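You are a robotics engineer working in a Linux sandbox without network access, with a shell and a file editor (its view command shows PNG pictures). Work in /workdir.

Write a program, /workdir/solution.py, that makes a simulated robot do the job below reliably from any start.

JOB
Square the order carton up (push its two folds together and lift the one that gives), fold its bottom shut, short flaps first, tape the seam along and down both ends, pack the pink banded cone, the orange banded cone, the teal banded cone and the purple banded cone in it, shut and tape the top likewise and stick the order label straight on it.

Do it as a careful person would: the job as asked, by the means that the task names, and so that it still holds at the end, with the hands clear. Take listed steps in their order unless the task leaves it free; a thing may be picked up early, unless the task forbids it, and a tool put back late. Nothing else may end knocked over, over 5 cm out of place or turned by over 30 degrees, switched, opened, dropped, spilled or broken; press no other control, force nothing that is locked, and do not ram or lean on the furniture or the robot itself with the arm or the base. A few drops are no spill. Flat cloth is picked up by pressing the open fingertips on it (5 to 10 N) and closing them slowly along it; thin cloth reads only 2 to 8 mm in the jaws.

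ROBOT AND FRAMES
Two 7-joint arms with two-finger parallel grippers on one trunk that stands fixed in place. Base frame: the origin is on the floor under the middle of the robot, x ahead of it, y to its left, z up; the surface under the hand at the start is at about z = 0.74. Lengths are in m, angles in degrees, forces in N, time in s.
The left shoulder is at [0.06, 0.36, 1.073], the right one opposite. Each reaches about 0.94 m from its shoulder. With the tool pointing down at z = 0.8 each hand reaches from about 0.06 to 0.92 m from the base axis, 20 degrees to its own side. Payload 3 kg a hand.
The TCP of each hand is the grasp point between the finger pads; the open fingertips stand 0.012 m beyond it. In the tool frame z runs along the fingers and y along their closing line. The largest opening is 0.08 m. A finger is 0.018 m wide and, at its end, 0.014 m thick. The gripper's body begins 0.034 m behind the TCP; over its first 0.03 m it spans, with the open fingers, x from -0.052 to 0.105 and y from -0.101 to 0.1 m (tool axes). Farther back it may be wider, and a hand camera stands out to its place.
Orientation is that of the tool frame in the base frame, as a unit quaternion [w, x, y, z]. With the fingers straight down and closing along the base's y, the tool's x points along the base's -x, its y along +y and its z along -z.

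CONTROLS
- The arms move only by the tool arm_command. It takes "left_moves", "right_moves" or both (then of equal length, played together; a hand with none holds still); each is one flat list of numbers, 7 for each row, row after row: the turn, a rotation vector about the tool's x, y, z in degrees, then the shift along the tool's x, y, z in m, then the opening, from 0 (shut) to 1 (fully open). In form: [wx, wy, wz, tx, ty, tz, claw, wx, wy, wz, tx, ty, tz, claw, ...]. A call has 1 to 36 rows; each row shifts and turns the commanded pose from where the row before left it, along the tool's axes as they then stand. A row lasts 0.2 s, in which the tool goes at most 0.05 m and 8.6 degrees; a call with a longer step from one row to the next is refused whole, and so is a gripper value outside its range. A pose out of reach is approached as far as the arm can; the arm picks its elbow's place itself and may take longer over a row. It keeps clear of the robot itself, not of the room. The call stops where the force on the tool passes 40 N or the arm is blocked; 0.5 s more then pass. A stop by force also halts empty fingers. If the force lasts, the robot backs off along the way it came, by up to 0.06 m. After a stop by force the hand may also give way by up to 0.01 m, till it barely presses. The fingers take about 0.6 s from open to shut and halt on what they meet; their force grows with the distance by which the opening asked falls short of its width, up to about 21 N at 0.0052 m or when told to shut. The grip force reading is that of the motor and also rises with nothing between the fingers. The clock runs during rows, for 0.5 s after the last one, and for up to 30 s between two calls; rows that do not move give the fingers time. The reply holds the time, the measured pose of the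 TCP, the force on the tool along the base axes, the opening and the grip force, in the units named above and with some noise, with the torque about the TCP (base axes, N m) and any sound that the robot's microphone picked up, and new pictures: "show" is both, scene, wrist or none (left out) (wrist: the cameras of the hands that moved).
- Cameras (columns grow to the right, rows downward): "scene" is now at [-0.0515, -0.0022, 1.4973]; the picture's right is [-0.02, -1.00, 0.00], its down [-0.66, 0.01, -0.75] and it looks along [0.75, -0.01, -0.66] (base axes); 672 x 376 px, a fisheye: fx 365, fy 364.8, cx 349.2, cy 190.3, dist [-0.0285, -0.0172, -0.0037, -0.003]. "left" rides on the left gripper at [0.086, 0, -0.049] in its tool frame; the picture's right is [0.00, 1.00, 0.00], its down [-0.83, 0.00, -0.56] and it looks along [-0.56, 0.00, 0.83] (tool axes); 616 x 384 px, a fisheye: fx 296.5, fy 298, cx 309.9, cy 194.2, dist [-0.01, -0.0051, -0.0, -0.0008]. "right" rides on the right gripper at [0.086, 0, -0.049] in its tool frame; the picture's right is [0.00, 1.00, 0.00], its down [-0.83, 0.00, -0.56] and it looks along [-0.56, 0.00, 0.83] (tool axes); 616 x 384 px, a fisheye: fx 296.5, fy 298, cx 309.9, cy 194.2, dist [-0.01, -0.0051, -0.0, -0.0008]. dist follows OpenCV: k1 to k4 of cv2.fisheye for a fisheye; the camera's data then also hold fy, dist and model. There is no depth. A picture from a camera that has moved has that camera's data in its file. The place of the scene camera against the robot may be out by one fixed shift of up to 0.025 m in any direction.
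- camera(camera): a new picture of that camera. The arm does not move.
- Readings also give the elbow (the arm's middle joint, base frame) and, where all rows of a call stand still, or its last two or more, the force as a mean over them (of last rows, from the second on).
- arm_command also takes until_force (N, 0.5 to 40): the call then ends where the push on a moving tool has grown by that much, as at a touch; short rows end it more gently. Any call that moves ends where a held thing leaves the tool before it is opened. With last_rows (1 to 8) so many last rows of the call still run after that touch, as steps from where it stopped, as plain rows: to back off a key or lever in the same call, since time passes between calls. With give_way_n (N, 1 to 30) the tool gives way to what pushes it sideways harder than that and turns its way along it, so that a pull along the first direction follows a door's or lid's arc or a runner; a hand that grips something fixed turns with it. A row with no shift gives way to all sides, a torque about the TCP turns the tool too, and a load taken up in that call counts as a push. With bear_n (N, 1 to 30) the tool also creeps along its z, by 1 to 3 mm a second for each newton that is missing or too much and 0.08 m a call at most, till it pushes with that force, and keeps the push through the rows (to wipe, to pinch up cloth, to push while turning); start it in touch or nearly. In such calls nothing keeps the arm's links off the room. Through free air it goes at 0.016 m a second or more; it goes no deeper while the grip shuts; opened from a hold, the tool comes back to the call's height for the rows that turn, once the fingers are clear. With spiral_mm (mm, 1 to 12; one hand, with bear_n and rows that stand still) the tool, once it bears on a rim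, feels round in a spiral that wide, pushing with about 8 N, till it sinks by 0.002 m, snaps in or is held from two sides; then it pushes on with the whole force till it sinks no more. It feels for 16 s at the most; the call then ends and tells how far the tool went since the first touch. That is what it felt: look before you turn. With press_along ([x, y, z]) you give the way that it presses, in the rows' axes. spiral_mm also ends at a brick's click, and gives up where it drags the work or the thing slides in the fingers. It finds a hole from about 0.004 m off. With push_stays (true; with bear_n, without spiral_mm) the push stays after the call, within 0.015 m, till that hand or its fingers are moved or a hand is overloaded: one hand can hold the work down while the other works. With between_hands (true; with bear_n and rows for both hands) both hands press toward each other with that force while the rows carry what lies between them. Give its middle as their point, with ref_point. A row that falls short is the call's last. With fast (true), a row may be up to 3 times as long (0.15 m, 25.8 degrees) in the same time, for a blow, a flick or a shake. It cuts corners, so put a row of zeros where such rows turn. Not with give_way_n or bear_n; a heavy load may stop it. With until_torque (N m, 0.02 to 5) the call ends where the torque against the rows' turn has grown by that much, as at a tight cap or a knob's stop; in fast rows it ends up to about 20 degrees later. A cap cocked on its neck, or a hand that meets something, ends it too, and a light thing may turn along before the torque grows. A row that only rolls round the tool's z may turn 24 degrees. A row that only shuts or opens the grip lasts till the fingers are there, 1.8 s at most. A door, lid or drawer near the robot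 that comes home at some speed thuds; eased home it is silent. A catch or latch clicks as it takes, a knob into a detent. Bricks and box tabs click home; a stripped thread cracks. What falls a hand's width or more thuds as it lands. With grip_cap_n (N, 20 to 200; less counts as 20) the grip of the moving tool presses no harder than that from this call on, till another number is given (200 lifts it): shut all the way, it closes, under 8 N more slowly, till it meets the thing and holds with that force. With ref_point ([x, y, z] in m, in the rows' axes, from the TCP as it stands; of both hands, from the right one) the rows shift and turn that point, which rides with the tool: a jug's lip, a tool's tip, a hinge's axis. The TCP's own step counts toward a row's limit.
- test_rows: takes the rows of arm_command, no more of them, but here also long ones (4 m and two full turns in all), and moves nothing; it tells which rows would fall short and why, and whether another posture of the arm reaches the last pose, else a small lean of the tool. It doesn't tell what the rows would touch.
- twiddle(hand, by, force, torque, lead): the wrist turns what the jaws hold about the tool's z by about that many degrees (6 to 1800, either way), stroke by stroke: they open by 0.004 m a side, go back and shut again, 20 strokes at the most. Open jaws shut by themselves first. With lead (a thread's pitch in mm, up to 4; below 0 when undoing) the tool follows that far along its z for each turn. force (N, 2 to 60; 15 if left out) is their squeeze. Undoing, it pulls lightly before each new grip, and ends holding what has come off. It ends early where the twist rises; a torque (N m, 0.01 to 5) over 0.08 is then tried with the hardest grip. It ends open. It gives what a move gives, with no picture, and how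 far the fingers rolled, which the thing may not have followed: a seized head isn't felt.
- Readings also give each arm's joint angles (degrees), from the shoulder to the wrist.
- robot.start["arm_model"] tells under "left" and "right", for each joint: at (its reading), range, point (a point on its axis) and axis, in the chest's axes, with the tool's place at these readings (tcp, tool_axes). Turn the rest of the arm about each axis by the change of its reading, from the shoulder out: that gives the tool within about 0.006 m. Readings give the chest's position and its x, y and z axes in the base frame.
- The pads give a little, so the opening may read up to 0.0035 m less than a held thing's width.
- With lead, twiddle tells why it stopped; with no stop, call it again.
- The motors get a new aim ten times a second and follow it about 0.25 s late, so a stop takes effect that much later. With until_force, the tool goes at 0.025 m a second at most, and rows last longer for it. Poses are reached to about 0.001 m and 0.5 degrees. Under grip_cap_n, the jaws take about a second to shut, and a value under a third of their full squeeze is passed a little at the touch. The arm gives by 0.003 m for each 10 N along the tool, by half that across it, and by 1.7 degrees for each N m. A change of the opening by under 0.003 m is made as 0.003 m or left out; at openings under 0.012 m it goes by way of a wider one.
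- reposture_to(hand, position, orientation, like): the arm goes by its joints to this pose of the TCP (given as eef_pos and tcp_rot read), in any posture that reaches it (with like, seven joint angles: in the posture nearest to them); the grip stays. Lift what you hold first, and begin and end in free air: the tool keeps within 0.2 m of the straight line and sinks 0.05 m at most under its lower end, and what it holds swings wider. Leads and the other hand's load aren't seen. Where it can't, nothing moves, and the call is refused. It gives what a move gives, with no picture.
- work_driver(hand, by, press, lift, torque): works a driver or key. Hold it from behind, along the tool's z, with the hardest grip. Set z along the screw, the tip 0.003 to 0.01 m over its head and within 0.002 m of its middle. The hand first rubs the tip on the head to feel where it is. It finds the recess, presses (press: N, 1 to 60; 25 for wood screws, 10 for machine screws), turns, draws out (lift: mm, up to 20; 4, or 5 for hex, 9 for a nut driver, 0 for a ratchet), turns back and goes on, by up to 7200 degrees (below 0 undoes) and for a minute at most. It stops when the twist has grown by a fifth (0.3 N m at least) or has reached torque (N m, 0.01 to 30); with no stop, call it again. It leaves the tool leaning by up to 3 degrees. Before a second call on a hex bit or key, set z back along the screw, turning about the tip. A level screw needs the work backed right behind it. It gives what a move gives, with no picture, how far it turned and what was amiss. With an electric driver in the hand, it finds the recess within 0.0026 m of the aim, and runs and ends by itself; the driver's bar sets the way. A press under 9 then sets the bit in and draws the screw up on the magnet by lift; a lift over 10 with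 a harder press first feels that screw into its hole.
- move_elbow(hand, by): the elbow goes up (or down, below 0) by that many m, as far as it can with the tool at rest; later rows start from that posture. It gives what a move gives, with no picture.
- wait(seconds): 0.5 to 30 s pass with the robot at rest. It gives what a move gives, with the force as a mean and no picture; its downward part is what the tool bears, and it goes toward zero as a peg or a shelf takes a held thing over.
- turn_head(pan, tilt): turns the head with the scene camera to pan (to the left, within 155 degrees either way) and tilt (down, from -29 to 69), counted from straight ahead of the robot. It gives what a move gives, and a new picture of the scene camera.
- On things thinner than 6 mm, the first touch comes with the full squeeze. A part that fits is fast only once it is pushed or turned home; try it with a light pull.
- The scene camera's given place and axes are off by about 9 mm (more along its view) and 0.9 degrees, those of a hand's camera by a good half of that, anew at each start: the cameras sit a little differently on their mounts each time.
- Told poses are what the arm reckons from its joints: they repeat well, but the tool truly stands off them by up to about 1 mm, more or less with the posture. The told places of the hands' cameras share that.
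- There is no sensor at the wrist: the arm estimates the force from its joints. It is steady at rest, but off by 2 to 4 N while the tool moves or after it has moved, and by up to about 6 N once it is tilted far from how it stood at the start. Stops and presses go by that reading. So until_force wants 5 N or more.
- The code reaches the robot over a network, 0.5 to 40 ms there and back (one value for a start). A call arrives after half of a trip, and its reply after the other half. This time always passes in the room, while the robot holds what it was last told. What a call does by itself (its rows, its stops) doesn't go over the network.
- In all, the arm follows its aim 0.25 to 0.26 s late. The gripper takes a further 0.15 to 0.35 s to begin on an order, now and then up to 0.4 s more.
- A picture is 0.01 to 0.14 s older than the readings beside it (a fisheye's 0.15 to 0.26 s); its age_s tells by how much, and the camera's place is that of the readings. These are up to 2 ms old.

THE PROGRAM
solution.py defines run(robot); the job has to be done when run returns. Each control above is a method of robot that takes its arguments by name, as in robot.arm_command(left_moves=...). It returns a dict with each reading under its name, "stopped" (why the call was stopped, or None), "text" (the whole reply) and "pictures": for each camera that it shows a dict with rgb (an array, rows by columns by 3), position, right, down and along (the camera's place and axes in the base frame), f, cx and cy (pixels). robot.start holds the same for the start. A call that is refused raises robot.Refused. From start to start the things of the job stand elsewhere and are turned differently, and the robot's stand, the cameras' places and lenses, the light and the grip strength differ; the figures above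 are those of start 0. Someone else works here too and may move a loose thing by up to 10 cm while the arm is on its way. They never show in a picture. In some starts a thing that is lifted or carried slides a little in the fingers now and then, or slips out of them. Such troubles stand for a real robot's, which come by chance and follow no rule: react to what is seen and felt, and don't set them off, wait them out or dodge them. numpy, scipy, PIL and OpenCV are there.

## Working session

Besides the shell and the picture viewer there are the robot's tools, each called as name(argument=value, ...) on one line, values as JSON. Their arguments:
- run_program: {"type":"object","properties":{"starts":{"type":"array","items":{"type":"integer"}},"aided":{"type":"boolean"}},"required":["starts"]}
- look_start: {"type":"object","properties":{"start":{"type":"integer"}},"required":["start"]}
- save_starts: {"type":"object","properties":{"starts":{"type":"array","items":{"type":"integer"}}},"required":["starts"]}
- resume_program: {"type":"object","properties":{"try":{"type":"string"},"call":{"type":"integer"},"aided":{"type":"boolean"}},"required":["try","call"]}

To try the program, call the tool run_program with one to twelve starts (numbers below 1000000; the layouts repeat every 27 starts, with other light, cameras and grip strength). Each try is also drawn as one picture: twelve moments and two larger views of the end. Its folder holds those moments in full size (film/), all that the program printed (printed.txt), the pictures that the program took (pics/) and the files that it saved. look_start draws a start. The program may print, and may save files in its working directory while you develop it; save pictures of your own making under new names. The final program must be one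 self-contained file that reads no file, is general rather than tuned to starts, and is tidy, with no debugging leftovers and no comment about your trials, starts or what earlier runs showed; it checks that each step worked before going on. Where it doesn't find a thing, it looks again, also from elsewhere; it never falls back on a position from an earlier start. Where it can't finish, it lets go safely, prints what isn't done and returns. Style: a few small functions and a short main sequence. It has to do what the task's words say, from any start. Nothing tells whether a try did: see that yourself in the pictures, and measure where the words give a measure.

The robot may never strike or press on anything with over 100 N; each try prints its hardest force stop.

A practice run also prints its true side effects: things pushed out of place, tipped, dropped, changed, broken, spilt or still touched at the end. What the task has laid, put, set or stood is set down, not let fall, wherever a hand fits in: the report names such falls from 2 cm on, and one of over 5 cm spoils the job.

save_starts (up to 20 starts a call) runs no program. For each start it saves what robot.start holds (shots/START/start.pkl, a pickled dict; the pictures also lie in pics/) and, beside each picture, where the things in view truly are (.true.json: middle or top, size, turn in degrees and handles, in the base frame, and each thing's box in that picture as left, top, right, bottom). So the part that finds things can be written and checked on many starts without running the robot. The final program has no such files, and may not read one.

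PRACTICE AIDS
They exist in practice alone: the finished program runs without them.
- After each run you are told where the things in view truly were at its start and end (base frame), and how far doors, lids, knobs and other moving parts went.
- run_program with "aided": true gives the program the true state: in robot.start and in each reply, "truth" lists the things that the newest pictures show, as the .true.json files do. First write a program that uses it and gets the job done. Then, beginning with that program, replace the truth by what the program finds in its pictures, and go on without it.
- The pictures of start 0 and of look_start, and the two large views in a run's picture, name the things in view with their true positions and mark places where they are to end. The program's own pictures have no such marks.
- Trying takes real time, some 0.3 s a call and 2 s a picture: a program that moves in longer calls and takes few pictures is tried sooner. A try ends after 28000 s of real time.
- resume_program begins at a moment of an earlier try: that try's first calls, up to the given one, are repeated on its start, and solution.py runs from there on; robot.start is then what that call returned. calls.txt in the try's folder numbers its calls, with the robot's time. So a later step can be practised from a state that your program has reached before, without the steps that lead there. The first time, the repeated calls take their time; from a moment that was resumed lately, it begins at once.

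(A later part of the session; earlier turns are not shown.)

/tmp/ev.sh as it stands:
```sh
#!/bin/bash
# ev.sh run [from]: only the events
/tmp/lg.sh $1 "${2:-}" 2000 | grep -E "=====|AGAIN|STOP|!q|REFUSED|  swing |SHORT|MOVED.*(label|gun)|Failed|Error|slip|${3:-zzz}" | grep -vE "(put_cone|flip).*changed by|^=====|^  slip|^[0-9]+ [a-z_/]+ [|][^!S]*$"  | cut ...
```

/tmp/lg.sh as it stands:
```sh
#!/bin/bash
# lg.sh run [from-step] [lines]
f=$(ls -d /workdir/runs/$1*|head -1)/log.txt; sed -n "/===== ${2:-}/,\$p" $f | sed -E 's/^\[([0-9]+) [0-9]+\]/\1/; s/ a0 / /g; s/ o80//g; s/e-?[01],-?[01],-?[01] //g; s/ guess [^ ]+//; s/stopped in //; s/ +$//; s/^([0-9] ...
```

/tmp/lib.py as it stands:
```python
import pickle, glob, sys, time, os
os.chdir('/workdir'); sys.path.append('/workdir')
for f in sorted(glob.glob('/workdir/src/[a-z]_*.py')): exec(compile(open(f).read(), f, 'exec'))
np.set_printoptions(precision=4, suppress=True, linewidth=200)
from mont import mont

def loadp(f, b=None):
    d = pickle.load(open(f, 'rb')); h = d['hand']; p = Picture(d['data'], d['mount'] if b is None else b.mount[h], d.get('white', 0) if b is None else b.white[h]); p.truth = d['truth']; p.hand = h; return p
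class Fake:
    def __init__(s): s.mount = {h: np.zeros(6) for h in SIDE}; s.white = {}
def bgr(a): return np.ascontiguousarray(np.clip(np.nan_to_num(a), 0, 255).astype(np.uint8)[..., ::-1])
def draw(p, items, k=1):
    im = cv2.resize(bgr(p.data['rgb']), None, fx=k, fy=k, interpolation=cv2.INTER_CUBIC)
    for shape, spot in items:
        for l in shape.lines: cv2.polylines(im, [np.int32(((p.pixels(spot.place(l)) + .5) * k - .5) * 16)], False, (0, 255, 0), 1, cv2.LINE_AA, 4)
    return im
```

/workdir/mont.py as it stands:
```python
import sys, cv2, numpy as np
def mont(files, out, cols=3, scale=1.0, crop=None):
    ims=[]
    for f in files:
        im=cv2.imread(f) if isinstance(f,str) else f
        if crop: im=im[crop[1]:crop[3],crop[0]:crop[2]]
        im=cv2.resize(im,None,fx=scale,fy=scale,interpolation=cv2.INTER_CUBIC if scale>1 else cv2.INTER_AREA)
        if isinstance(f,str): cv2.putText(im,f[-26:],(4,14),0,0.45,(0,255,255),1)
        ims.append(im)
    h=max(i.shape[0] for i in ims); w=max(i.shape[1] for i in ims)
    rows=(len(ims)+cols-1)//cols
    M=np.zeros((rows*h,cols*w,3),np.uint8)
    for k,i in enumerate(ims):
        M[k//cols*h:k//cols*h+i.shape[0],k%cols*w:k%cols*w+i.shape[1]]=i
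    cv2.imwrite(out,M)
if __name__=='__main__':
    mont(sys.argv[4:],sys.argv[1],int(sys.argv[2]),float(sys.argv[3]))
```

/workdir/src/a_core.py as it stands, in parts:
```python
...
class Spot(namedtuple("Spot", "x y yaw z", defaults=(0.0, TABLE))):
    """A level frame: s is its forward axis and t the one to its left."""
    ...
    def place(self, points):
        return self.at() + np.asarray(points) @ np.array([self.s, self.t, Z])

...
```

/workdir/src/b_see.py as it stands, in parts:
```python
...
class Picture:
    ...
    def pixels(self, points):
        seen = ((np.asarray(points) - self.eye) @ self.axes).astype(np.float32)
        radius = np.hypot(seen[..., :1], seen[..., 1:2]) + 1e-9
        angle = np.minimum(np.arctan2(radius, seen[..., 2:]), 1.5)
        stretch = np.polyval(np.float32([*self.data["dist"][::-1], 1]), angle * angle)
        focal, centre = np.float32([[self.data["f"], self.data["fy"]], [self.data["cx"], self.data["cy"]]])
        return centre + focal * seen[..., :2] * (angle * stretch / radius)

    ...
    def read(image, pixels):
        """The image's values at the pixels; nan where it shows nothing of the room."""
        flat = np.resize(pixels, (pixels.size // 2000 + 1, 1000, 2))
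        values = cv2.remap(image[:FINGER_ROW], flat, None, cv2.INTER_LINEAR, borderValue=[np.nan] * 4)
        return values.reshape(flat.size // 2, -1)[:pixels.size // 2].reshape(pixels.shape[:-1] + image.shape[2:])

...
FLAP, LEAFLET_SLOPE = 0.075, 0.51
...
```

run_program(starts=[172,177,202,153], aided=true)

```text
start 172: the program ran to its end; ended at 1282 s after 734 calls; force stops 0; side effects: none; picture: runs/087_start172/film.png
truly, at the start (base frame, m): pink banded cone middle [0.542, -0.283, 0.787], turned 2.0 degrees; order carton inside top [0.455, 0.2, 0.818], turned -79.0 degrees; orange banded cone middle [0.469, -0.262, 0.787], turned 142.0 degrees; teal banded cone middle [0.419, -0.171, 0.787], turned 25.0 degrees; purple banded cone middle [0.653, -0.239, 0.787], turned 153.0 degrees; order label middle [0.564, -0.107, 0.815], turned -87.0 degrees; order carton left wall middle [0.503, 0.24, 0.748], turned to 2.0 degrees (shut 90.0, open 0.0); order carton back wall middle [0.537, 0.063, 0.751], turned to 178.0 degrees (shut 90.0, open 0.0); order carton left top flap middle [0.597, 0.258, 0.748], turned to 0.0 degrees (shut 90.0, open 0.0); order carton front top flap middle [0.606, 0.229, 0.742], turned to 0.0 degrees (shut 90.0, open 0.0); order carton back top flap middle [0.634, 0.081, 0.751], turned to 0.0 degrees (shut 90.0, open 0.0); order carton left bottom flap middle [0.41, 0.222, 0.748], turned to 0.0 degrees (shut 90.0, open 0.0); label feeder middle [0.59, -0.106, 0.777], turned -87.0 degrees; order carton front bottom flap middle [0.412, 0.192, 0.742], turned to 0.0 degrees (shut 90.0, open 0.0); order carton right wall middle [0.542, 0.033, 0.744], turned to 2.0 degrees (shut 90.0, open 0.0); order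 carton back bottom flap middle [0.439, 0.045, 0.751], turned to 0.0 degrees (shut 90.0, open 0.0)
truly, at the end (base frame, m): order carton middle [0.466, 0.214, 0.802], turned 5.0 degrees; order label middle [0.482, 0.101, 0.865], turned -86.0 degrees; order carton front top flap middle [0.469, 0.176, 0.863], turned to 90.2 degrees (shut 90.0, open 0.0); order carton right top flap middle [0.539, 0.145, 0.859], turned to 89.9 degrees (shut 90.0, open 0.0); order carton back top flap middle [0.472, 0.098, 0.863], turned to 90.2 degrees (shut 90.0, open 0.0); order carton left top flap middle [0.402, 0.13, 0.859], turned to 89.9 degrees (shut 90.0, open 0.0); order carton left wall middle [0.364, 0.127, 0.802], turned to 91.6 degrees (shut 90.0, open 0.0); order carton back wall middle [0.476, 0.06, 0.802], turned to 88.4 degrees (shut 90.0, open 0.0); label feeder middle [0.59, -0.106, 0.777], turned -87.0 degrees
truly, parts that move: order carton left wall turns from 90 (shut) to 0 (open) degrees: 2 at the start, 2 to 135 on the way, 91.6 at the end; order carton back wall turns from 90 (shut) to 0 (open) degrees: 178 at the start, 45 to 178 on the way, 88.4 at the end; order carton left top flap turns from 90 (shut) to 0 (open) degrees: 0 at the start, -23.7 to 90.4 on the way, 89.9 at the end; order carton front top flap turns from 90 (shut) to 0 (open) degrees: 0 at the start, -49.1 to 90.4 on the way, 90.2 at the end; order carton back top flap turns from 90 (shut) to 0 (open) degrees: 0 at the start, -48.1 to 90.3 on the way, 90.2 at the end; order carton left bottom flap turns from 90 (shut) to 0 (open) degrees: 0 at the start, 0 to 100.6 on the way, 89.7 at the end; order carton front bottom flap turns from 90 (shut) to 0 (open) degrees: 0 at the start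, -1.4 to 90.4 on the way, 90 at the end; order carton right wall turns from 90 (shut) to 0 (open) degrees: 2 at the start, 2 to 135 on the way, 91.6 at the end

start 177: the program ran to its end; ended at 1139 s after 664 calls; force stops 0; side effects: none; picture: runs/087_start177/film.png
truly, at the start (base frame, m): pink banded cone middle [0.478, -0.234, 0.787], turned -130.0 degrees; order carton inside top [0.516, 0.137, 0.818], turned -88.0 degrees; orange banded cone middle [0.562, -0.394, 0.787], turned -152.0 degrees; teal banded cone middle [0.733, -0.346, 0.787], turned 143.0 degrees; purple banded cone middle [0.771, -0.168, 0.787], turned 122.0 degrees; order label middle [0.612, -0.196, 0.815], turned -113.0 degrees; order carton left top flap middle [0.664, 0.173, 0.748], turned to 0.0 degrees (shut 90.0, open 0.0); order carton front top flap middle [0.669, 0.143, 0.742], turned to 0.0 degrees (shut 90.0, open 0.0); order carton left wall middle [0.569, 0.169, 0.748], turned to 2.0 degrees (shut 90.0, open 0.0); order carton back top flap middle [0.675, -0.007, 0.751], turned to 0.0 degrees (shut 90.0, open 0.0); order carton back wall middle [0.576, -0.011, 0.751], turned to 178.0 degrees (shut 90.0, open 0.0); label feeder middle [0.636, -0.207, 0.777], turned -113.0 degrees; red tape gun middle [0.588, 0.338, 0.769], turned 5.0 degrees; order carton left bottom flap middle [0.474, 0.166, 0.748], turned to 0.0 degrees (shut 90.0, open 0.0); order carton front bottom flap middle [0.472, 0.135, 0.742], turned to 0.0 degrees (shut 90.0, open 0.0); order carton right wall middle [0.577, -0.041, 0.744], turned to 2.0 degrees (shut 90.0, open 0.0)
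truly, at the end (base frame, m): order carton middle [0.5, 0.13, 0.802], turned -1.0 degrees; order label middle [0.497, 0.018, 0.865], turned -92.0 degrees; order carton front top flap middle [0.499, 0.092, 0.863], turned to 90.2 degrees (shut 90.0, open 0.0); order carton right top flap middle [0.565, 0.053, 0.859], turned to 89.9 degrees (shut 90.0, open 0.0); order carton left top flap middle [0.428, 0.054, 0.859], turned to 89.9 degrees (shut 90.0, open 0.0); order carton back top flap middle [0.494, 0.015, 0.863], turned to 90.2 degrees (shut 90.0, open 0.0); label feeder middle [0.636, -0.207, 0.777], turned -113.0 degrees; red tape gun middle [0.588, 0.337, 0.769], turned 5.0 degrees; order carton left wall middle [0.39, 0.056, 0.802], turned to 91.4 degrees (shut 90.0, open 0.0)
truly, parts that move: order carton left top flap turns from 90 (shut) to 0 (open) degrees: 0 at the start, -24.6 to 90.6 on the way, 89.9 at the end; order carton front top flap turns from 90 (shut) to 0 (open) degrees: 0 at the start, -49 to 90.4 on the way, 90.2 at the end; order carton left wall turns from 90 (shut) to 0 (open) degrees: 2 at the start, 2 to 135 on the way, 91.4 at the end; order carton back top flap turns from 90 (shut) to 0 (open) degrees: 0 at the start, -48.2 to 90.4 on the way, 90.2 at the end; order carton back wall turns from 90 (shut) to 0 (open) degrees: 178 at the start, 45 to 178 on the way, 88.6 at the end; order carton left bottom flap turns from 90 (shut) to 0 (open) degrees: 0 at the start, 0 to 101.5 on the way, 89.7 at the end; order carton front bottom flap turns from 90 (shut) to 0 (open) degrees: 0 at the start, 0 to 90.3 on the way, 90 at the end; order carton right wall turns from 90 (shut) to 0 (open) degrees: 2 at the start, 2 to 135 on the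 way, 91.4 at the end

start 202: the program ran to its end; ended at 1134 s after 630 calls; force stops 0; side effects: none; picture: runs/087_start202/film.png
truly, at the start (base frame, m): pink banded cone middle [0.393, -0.251, 0.787], turned -165.0 degrees; order carton inside top [0.549, 0.302, 0.818], turned -100.0 degrees; orange banded cone middle [0.414, -0.073, 0.787], turned 6.0 degrees; teal banded cone middle [0.513, -0.015, 0.787], turned -6.0 degrees; purple banded cone middle [0.552, -0.255, 0.787], turned -31.0 degrees; order label middle [0.619, -0.06, 0.815], turned -99.0 degrees; order carton left wall middle [0.608, 0.322, 0.748], turned to 2.0 degrees (shut 90.0, open 0.0); order carton left bottom flap middle [0.514, 0.339, 0.748], turned to 0.0 degrees (shut 90.0, open 0.0); order carton front bottom flap middle [0.505, 0.31, 0.742], turned to 0.0 degrees (shut 90.0, open 0.0); order carton left top flap middle [0.701, 0.306, 0.748], turned to 0.0 degrees (shut 90.0, open 0.0); order carton front top flap middle [0.7, 0.276, 0.742], turned to 0.0 degrees (shut 90.0, open 0.0); order carton back wall middle [0.577, 0.145, 0.751], turned to 178.0 degrees (shut 90.0, open 0.0); red tape gun middle [0.541, 0.491, 0.769], turned 2.0 degrees; order carton back bottom flap middle [0.479, 0.162, 0.751], turned to 0.0 degrees (shut 90.0, open 0.0); order carton right wall middle [0.572, 0.115, 0.744], turned to 2.0 degrees (shut 90.0, open 0.0); order carton back top flap middle [0.674, 0.128, 0.751], turned to 0.0 degrees (shut 90.0, open 0.0)
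truly, at the end (base frame, m): order carton middle [0.44, 0.214, 0.802], turned 1.0 degrees; order label middle [0.445, 0.1, 0.865], turned -90.0 degrees; order carton front top flap middle [0.441, 0.175, 0.863], turned to 90.2 degrees (shut 90.0, open 0.0); order carton right top flap middle [0.508, 0.138, 0.859], turned to 89.9 degrees (shut 90.0, open 0.0); order carton back top flap middle [0.438, 0.098, 0.863], turned to 90.2 degrees (shut 90.0, open 0.0); order carton left top flap middle [0.371, 0.135, 0.859], turned to 89.9 degrees (shut 90.0, open 0.0); order carton left wall middle [0.333, 0.135, 0.802], turned to 91.3 degrees (shut 90.0, open 0.0); order carton back wall middle [0.439, 0.06, 0.802], turned to 88.7 degrees (shut 90.0, open 0.0)
truly, parts that move: order carton left wall turns from 90 (shut) to 0 (open) degrees: 2 at the start, 2 to 135 on the way, 91.3 at the end; order carton left bottom flap turns from 90 (shut) to 0 (open) degrees: 0 at the start, 0 to 99.9 on the way, 89.7 at the end; order carton front bottom flap turns from 90 (shut) to 0 (open) degrees: 0 at the start, 0 to 90.4 on the way, 90 at the end; order carton left top flap turns from 90 (shut) to 0 (open) degrees: 0 at the start, -23.3 to 92.9 on the way, 89.9 at the end; order carton front top flap turns from 90 (shut) to 0 (open) degrees: 0 at the start, -49 to 90.4 on the way, 90.2 at the end; order carton back wall turns from 90 (shut) to 0 (open) degrees: 178 at the start, 45 to 178 on the way, 88.7 at the end; order carton back bottom flap turns from 90 (shut) to 0 (open) degrees: 0 at the start, -19.4 to 90.4 on the way, 90 at the end; order carton right wall turns from 90 (shut) to 0 (open) degrees: 2 at the start, 2 to 135 on the way, 91.3 at the end

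start 153: the program ran to its end; ended at 1231 s after 702 calls; force stops 0; side effects: none; picture: runs/087_start153/film.png
truly, at the start (base frame, m): pink banded cone middle [0.455, -0.083, 0.787], turned 139.0 degrees; order carton inside top [0.402, 0.271, 0.818], turned -93.0 degrees; orange banded cone middle [0.583, -0.242, 0.787], turned -137.0 degrees; teal banded cone middle [0.364, -0.031, 0.787], turned -119.0 degrees; purple banded cone middle [0.369, -0.171, 0.787], turned 125.0 degrees; order label middle [0.599, -0.057, 0.815], turned -85.0 degrees; label feeder middle [0.625, -0.055, 0.777], turned -85.0 degrees; leaflet middle [0.84, 0.234, 0.873], turned -93.0 degrees; order carton left top flap middle [0.554, 0.293, 0.748], turned to 0.0 degrees (shut 90.0, open 0.0); order carton front top flap middle [0.556, 0.262, 0.742], turned to 0.0 degrees (shut 90.0, open 0.0); order carton left wall middle [0.459, 0.298, 0.748], turned to 2.0 degrees (shut 90.0, open 0.0); order carton back top flap middle [0.547, 0.113, 0.751], turned to 0.0 degrees (shut 90.0, open 0.0); red tape gun middle [0.479, 0.473, 0.769], turned 3.0 degrees; order carton right top flap middle [0.541, 0.083, 0.744], turned to -0.0 degrees (shut 90.0, open 0.0); order carton back wall middle [0.448, 0.119, 0.751], turned to 178.0 degrees (shut 90.0, open 0.0); order carton right wall middle [0.446, 0.088, 0.744], turned to 2.0 degrees (shut 90.0, open 0.0)
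truly, at the end (base frame, m): order carton middle [0.43, 0.19, 0.802], turned -2.0 degrees; order label middle [0.431, 0.078, 0.865], turned -93.0 degrees; order carton front top flap middle [0.428, 0.152, 0.863], turned to 90.3 degrees (shut 90.0, open 0.0); order carton right top flap middle [0.493, 0.111, 0.859], turned to 90.0 degrees (shut 90.0, open 0.0); order carton back top flap middle [0.421, 0.075, 0.863], turned to 90.3 degrees (shut 90.0, open 0.0); order carton left top flap middle [0.356, 0.115, 0.859], turned to 90.0 degrees (shut 90.0, open 0.0); order carton right wall middle [0.532, 0.109, 0.802], turned to 91.3 degrees (shut 90.0, open 0.0); order carton left wall middle [0.318, 0.117, 0.802], turned to 91.3 degrees (shut 90.0, open 0.0)
truly, parts that move: order carton left top flap turns from 90 (shut) to 0 (open) degrees: 0 at the start, -24.1 to 91.5 on the way, 90 at the end; order carton front top flap turns from 90 (shut) to 0 (open) degrees: 0 at the start, -49.2 to 90.4 on the way, 90.3 at the end; order carton left wall turns from 90 (shut) to 0 (open) degrees: 2 at the start, 2 to 135 on the way, 91.3 at the end; order carton back top flap turns from 90 (shut) to 0 (open) degrees: 0 at the start, -48.4 to 90.4 on the way, 90.3 at the end; order carton right top flap turns from 90 (shut) to 0 (open) degrees: -0 at the start, -25.5 to 92.2 on the way, 90 at the end; order carton back wall turns from 90 (shut) to 0 (open) degrees: 178 at the start, 45 to 178 on the way, 88.7 at the end; order carton right wall turns from 90 (shut) to 0 (open) degrees: 2 at the start, 2 to 135 on the way, 91.3 at the end; order carton left bottom flap turns from 90 (shut) to 0 (open) degrees: 0 at the start, 0 to 101.7 on the way, 89.7 at the end
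```

```bash
cd /workdir; for r in runs/087_*; do echo "== $r"; /tmp/ev.sh $(basename $r) "" "MOVED pack" | head -24; done
```

```text
== runs/087_start153
58 pick_cone/lift_cone | r 583,-242,929 F-2,-1,-2 o0 STOP row 3 (right hand): the held thing left the tool; the comma
AGAIN the orange cone could not be stood aside
173 stand_up/swing_up | r 504,74,1000 e0,0,10 F-2,-1,-1 o3 STOP row 1 (right hand): the force on the tool changed by as muc
386 bring/carry | r 411,-153,920 F-2,1,0 o3 STOP row 1 (right hand): the force on the tool changed by as muc
402 bring/carry | r 410,-154,920 F-2,-2,0 o3 STOP row 1 (right hand): the force on the tool changed by as muc
AGAIN the carton could not be brought to a good place
  MOVED pack/overhead pink banded cone [ 484. -570.  787.    0.    0.] [415. -24. 793.   0.   7.]
  MOVED pack/overhead orange banded cone [ 634. -469.  787.   -0.    0.] [388. -56. 793.  -0.   8.]
  MOVED pack/overhead teal banded cone [ 415. -470.  787.   -0.    0.] [419. -87. 793.  -0.   8.]
  MOVED pack/overhead purple banded cone [ 523. -470.  787.    0.    0.] [ 392. -121.  793.    0.    8.]
  SHORT run_tape/roll left h row 10 (row 10: the arm would meet the other arm; short by 0.005 m and 1.0 degrees)
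  MOVED stick_label/take_label order label [599. -57. 815. -85.   0.] [538. -63. 970. -85.  47.]
  MOVED stick_label/look pink banded cone [448. 162. 793.   0.   6.] [439. 160. 793.   0.   6.]
  MOVED stick_label/look orange banded cone [419. 133. 793.  -0.   8.] [409. 132. 793.  -0.   8.]
  MOVED stick_label/look teal banded cone [450.  99. 793.  -0.   8.] [439.  97. 793.  -0.   8.]
  MOVED stick_label/look purple banded cone [422.  68. 793.   0.   7.] [409.  67. 793.   0.   7.]
  MOVED stick_label/look order label [538. -63. 970. -85.  47.] [431.  78. 865. -93.   0.]
== runs/087_start172
136 stand_up/swing_up | r 520,85,1002 e0,1,12 F0,0,0 o3 STOP row 1 (right hand): the force on the tool changed by as muc
259 fly/clear | l 505,284,1175 e5,14,-5 F1,-2,0 o0 !q2,-25,7,130,1,66,-164 STOP row 6 (left hand): the held thing left the tool; the comman heard: thu
  MOVED search/survey red tape gun [576. 427. 769.   7.   0.] [499. 263. 769.  26.   0.]
AGAIN the seam could not be taped
  MOVED pick_cone/approach red tape gun [499. 263. 769.  26.   0.] [580. 428. 769.   7.   0.]
  MOVED pack/overhead pink banded cone [ 634. -469.  787.    0.    0.] [484.  77. 793.   0.   7.]
  MOVED pack/overhead orange banded cone [ 523. -469.  787.    0.    0.] [467.  39. 793.   0.   8.]
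  MOVED pack/overhead teal banded cone [ 413. -469.  787.    0.    0.] [503.  15. 793.   0.   8.]
  MOVED pack/overhead purple banded cone [ 484. -570.  787.    0.    0.] [486. -23. 793.   0.   7.]
  MOVED stick_label/take_label order label [ 564. -107.  815.  -87.    0.] [ 502. -110.  971.  -88.   47.]
  MOVED stick_label/look pink banded cone [484. 187. 793.  -0.   7.] [479. 186. 793.  -0.   7.]
  MOVED stick_label/look orange banded cone [461. 154. 793.   0.   8.] [455. 153. 793.   0.   8.]
  MOVED stick_label/look teal banded cone [493. 122. 793.   0.   8.] [487. 121. 793.   0.   8.]
  MOVED stick_label/look purple banded cone [469.  90. 793.   0.   7.] [462.  89. 793.   0.   7.]
  MOVED stick_label/look order label [ 502. -110.  971.  -88.   47.] [482. 101. 865. -86.   0.]
== runs/087_start177
136 stand_up/swing_up | r 578,24,1003 e0,0,13 F0,0,0 o3 STOP row 1 (right hand): the force on the tool changed by as muc
  MOVED pack/overhead pink banded cone [ 603. -500.  787.   -0.    0.] [506.  18. 793.  -0.   7.]
  MOVED pack/overhead orange banded cone [ 493. -479.  787.   -0.    0.] [480. -16. 793.  -0.   9.]
  MOVED pack/overhead teal banded cone [ 533. -579.  787.    0.    0.] [508. -49. 793.   0.   7.]
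  MOVED pack/overhead purple banded cone [ 713. -470.  787.    0.    0.] [483. -80. 793.   0.   8.]
  MOVED stick_label/take_label order label [ 612. -196.  815. -113.    0.] [ 556. -172.  971. -113.   47.]
  MOVED stick_label/look order label [ 556. -172.  971. -113.   47.] [497.  18. 865. -92.   0.]
== runs/087_start202
138 stand_up/swing_up | r 525,70,1002 e0,2,12 F2,2,1 o3 STOP row 1 (right hand): the force on the tool changed by as muc
  MOVED pack/overhead pink banded cone [ 515. -471.  787.   -0.    0.] [423. -32. 793.  -0.   7.]
  MOVED pack/overhead orange banded cone [ 404. -470.  787.    0.    0.] [396. -63. 793.   0.   7.]
  MOVED pack/overhead teal banded cone [ 553. -570.  787.   -0.    0.] [424. -97. 793.  -0.   8.]
  MOVED pack/overhead purple banded cone [ 626. -472.  787.   -0.    0.] [ 395. -128.  793.   -0.    7.]
  MOVED stick_label/take_label order label [619. -60. 815. -99.   0.] [558. -51. 972. -99.  47.]
  MOVED stick_label/look order label [558. -51. 972. -99.  47.] [445. 100. 865. -90.   0.]
```

```bash
cd /workdir; /tmp/lg.sh 087_start172 bottom 75 | cut -c1-165 | sed -n 8,75p
```

```text
236 fold_long | r 585,61,952 e0,0,9 F-6,-4,17
237 fold_long | l 496,206,1074 F2,-1,0
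  fit flap_angle/look [33, 34] card 538,56,14.9 a90 c1.00 s0.43 true 538,58,15.7 bbf=90 bw=88 fbf=90 lbf=90 lw=92 rbf=90 rw=92
251 take_gun/approach | l 628,416,990 F1,0,1 o64
  fit take_gun/approach [35] red 723,396,7.4 c1.00 s0.68
254 take_gun | l 539,405,820 F2,1,-1 o64
255 take_gun | l 539,406,770 F1,1,1 o64
256 take_gun | l 540,406,771 F2,-1,1 o22
257 take_gun | l 538,406,870 F2,-1,-4 o22
258 take_gun | l 539,406,1070 F2,1,-4 o22
259 fly/clear | l 505,284,1175 e5,14,-5 F1,-2,0 o0 !q2,-25,7,130,1,66,-164 STOP row 6 (left hand): the held thing left the tool; the comman heard: thud
  MOVED search/survey red tape gun [576. 427. 769.   7.   0.] [499. 263. 769.  26.   0.]
  fit put_gun/search [] red 648,282,26.6 c0.83 s0.63
286 take_gun/approach | l 552,271,990 F2,0,-1 o64
  fit take_gun/approach [43] red 648,281,26.0 c1.00 s0.67
289 take_gun | l 470,231,819 F0,0,0 o64
290 take_gun | l 471,231,770 F1,1,-2 o64
291 take_gun | l 471,231,770 F2,0,-2 o22
292 take_gun | l 470,231,869 F0,0,-4 o22
293 take_gun | l 470,232,1069 F2,0,-4 o22
  slip -1.2 mm 7.3 deg grip 40.2
299 put_gun | l 540,406,879 F1,0,-2 o22
300 put_gun | l 540,406,771 F3,1,-4 o22
301 put_gun | l 540,406,771 F1,2,0 o64
302 put_gun | l 539,407,871 F0,1,-1 o64
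  fit seal/look [45, 46] card 538,56,14.7 a90 c1.00 s0.42 true 538,58,15.2 bbf=53 bw=90 fbf=53 lbf=89 lw=90 rbf=88 rw=90
  taped seal/tape_on_top [45, 46] False 000000000000
AGAIN the seam could not be taped
315 fold_long | l 521,124,992 F2,0,0 | r 557,-13,992 F0,0,-2
316 fold_long | l 527,104,952 e1,0,3 F1,-2,7 | r 552,8,951 e1,0,2 F-1,0,4
317 fold_long | l 527,104,953 e2,0,7 F2,-1,18 | r 550,12,958 e1,0,2 F-1,-2,3
318 fold_long | r 586,62,957 F0,-2,1
319 fold_long | r 586,63,952 e1,0,9 F-5,-4,18
320 fold_long | l 498,207,1073 F1,1,0
324 take_gun/approach | l 628,417,990 F2,0,1 o64
  fit take_gun/approach [47] red 725,396,7.2 c1.00 s0.68
327 take_gun | l 540,407,821 F0,-3,0 o64
328 take_gun | l 542,406,770 F2,0,1 o64
329 take_gun | l 540,406,770 F1,0,1 o22
330 take_gun | l 541,406,870 F1,1,-4 o22
331 take_gun | l 541,406,1070 F2,0,-2 o22
  slip -0.4 mm 5.9 deg grip 40.6
337 run_tape/roll | l 365,10,1069 F3,0,-6 o22 T0.11 O21.9
338 along_wall/roll | l 378,13,1068 e-2,-1,-1 a2 F-4,-4,-7 o23 T-1.09 O22.6  heard: rip
339 along_wall/roll | l 378,13,1088 e-2,-1,-1 a2 F-5,-2,-6 o23 T-1.04 O22.7  heard: rip
340 along_wall/roll | l 378,14,1108 e-2,0,-1 a2 F-3,-5,-7 o23 T-1.04 O22.7  heard: rip
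341 onto_top/roll | l 382,15,1138 F4,-1,-7 o22 T0.11 O21.9  heard: rip
342 onto_top/roll | l 400,20,1138 F2,0,-5 o22 T0.14 O21.9
343 onto_top/press | l 401,20,1135 F3,0,-5 o22
344 onto_top/press | l 400,20,1132 F1,1,-6 o22
345 onto_top/press | l 400,20,1131 F4,0,-2 o22
346 onto_top/press | l 400,20,1131 e0,0,3 a1 F3,0,1 o22
347 run_tape/roll | l 448,32,1135 e0,-1,3 F1,-3,2 o22 T0.10 O21.9  heard: rip
348 run_tape | r 556,-8,973 F-1,0,0
349 run_tape | r 556,-8,952 e1,0,9 F-6,-1,20
350 run_tape/roll | l 683,94,1129 e-1,0,3 a1 F2,0,6 o22 T-0.42 O21.9  heard: rip, rip, rip, rip, rip
351 run_tape/roll | l 796,124,1050 F2,1,-4 o22 T0.23 O21.9
352 along_wall/roll | l 790,125,1050 e3,4,0 a2 F11,1,-6 o24 T1.34 O23.7  heard: rip
353 along_wall/roll | l 790,125,1032 e2,4,1 a2 F11,2,-5 o24 T1.37 O23.8  heard: rip
354 along_wall/roll | l 790,125,1012 e2,4,0 a2 F11,1,-4 o24 T1.36 O23.8  heard: rip
355 run_tape/roll | l 746,113,1048 e2,3,-1 a2 F9,2,-5 o24 T1.32 O24.2  heard: snap
356 run_tape/roll | l 767,117,1048 F3,-1,-6 o22 T0.20 O22.2
357 run_tape/roll | l 498,191,1180 F1,0,-7 o22 T0.33 O21.9
  slip -0.0 mm 7.6 deg grip 40.0
363 put_gun | l 540,406,880 F1,0,-4 o22
364 put_gun | l 541,406,771 F0,-1,-2 o22
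365 put_gun | l 541,406,771 F1,1,2 o64
366 put_gun | l 541,406,871 F2,0,1 o64
```

View /workdir/runs/087_start172/film.png

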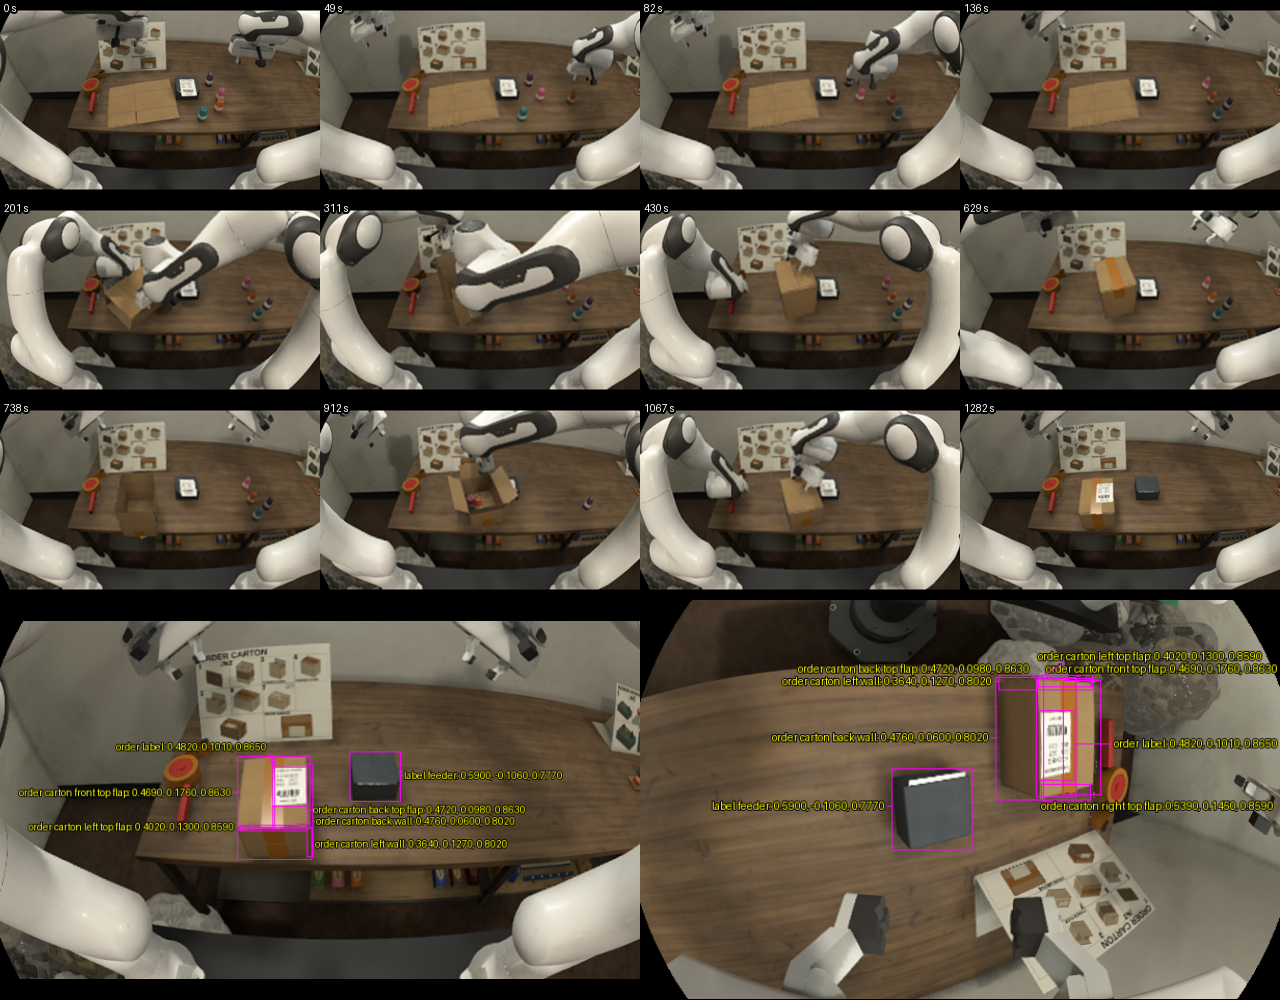

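```bash
cd /workdir; python3 - <<'E'
exec(open('/tmp/lib.py').read())
from PIL import Image
best=None
for f in sorted(glob.glob('runs/087_start153/p0*.pkl')):
    p=loadp(f); sp=Spot(.740,.239,-3)
    T,H=np.meshgrid(np.linspace(.21,-.21,1000),np.linspace(.27,0,720)); P=sp.place(np.stack([LEAFLET_SLOPE*H,T,H],-1))
    px=p.pixels(P[::40,::40]); 
    ok=((px[...,0]>0)&(px[...,0]<616)&(px[...,1]>0)&(px[...,1]<292)).mean(); area=np.ptp(px[...,0])*np.ptp(px[...,1])
    if ok>.97 and (best is None or area>best[0]): best=(area,f,cv2.remap(np.asarray(p.data['rgb']),p.pixels(P),None,cv2.INTER_CUBIC))
print(best[:2]); Image.fromarray(best[2]).save('v/a.png')
E
ls v | head -50
```

```text
a.png
a1.png
b.pngTraceback (most recent call last):
  File "<stdin>", line 10, in <module>
TypeError: 'NoneType' object is not subscriptable
```

View /workdir/v/a.png

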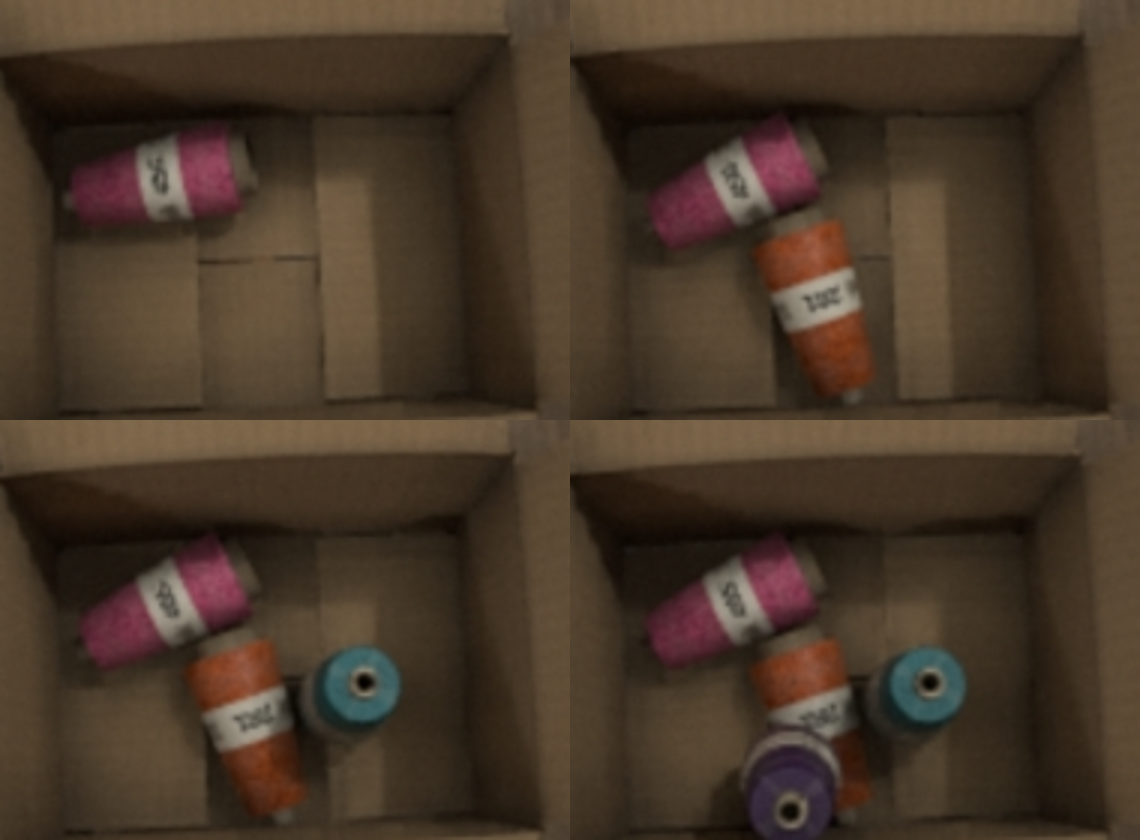

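```bash
cd /workdir; python3 - <<'E'
exec(open('/tmp/lib.py').read())
from PIL import Image
L=[]
for f in sorted(glob.glob('runs/087_start153/p0*.pkl')):
    p=loadp(f); sp=Spot(.740,.239,-3)
    T,H=np.meshgrid(np.linspace(.21,-.21,700),np.linspace(.2,0,380)); P=sp.place(np.stack([LEAFLET_SLOPE*H,T,H],-1))
    px=p.pixels(P[::20,::20]); 
    ok=((px[...,0]>0)&(px[...,0]<616)&(px[...,1]>0)&(px[...,1]<292)).mean(); area=cv2.contourArea(np.float32([px[0,0],px[0,-1],px[-1,-1],px[-1,0]]))
    L.append((area*ok**4,f,cv2.remap(np.asarray(p.data['rgb']),p.pixels(P),None,cv2.INTER_CUBIC)))
L.sort(key=lambda x:-x[0]); print([l[:2] for l in L[:2]]); Image.fromarray(np.vstack([l[2] for l in L[:2]])).save('v/a.png')
E
```

```text
[(np.float64(26494.948885809066), 'runs/087_start153/p012_search.survey_left.pkl'), (np.float64(25715.061098972532), 'runs/087_start153/p003_find_all.survey_left.pkl')]
```

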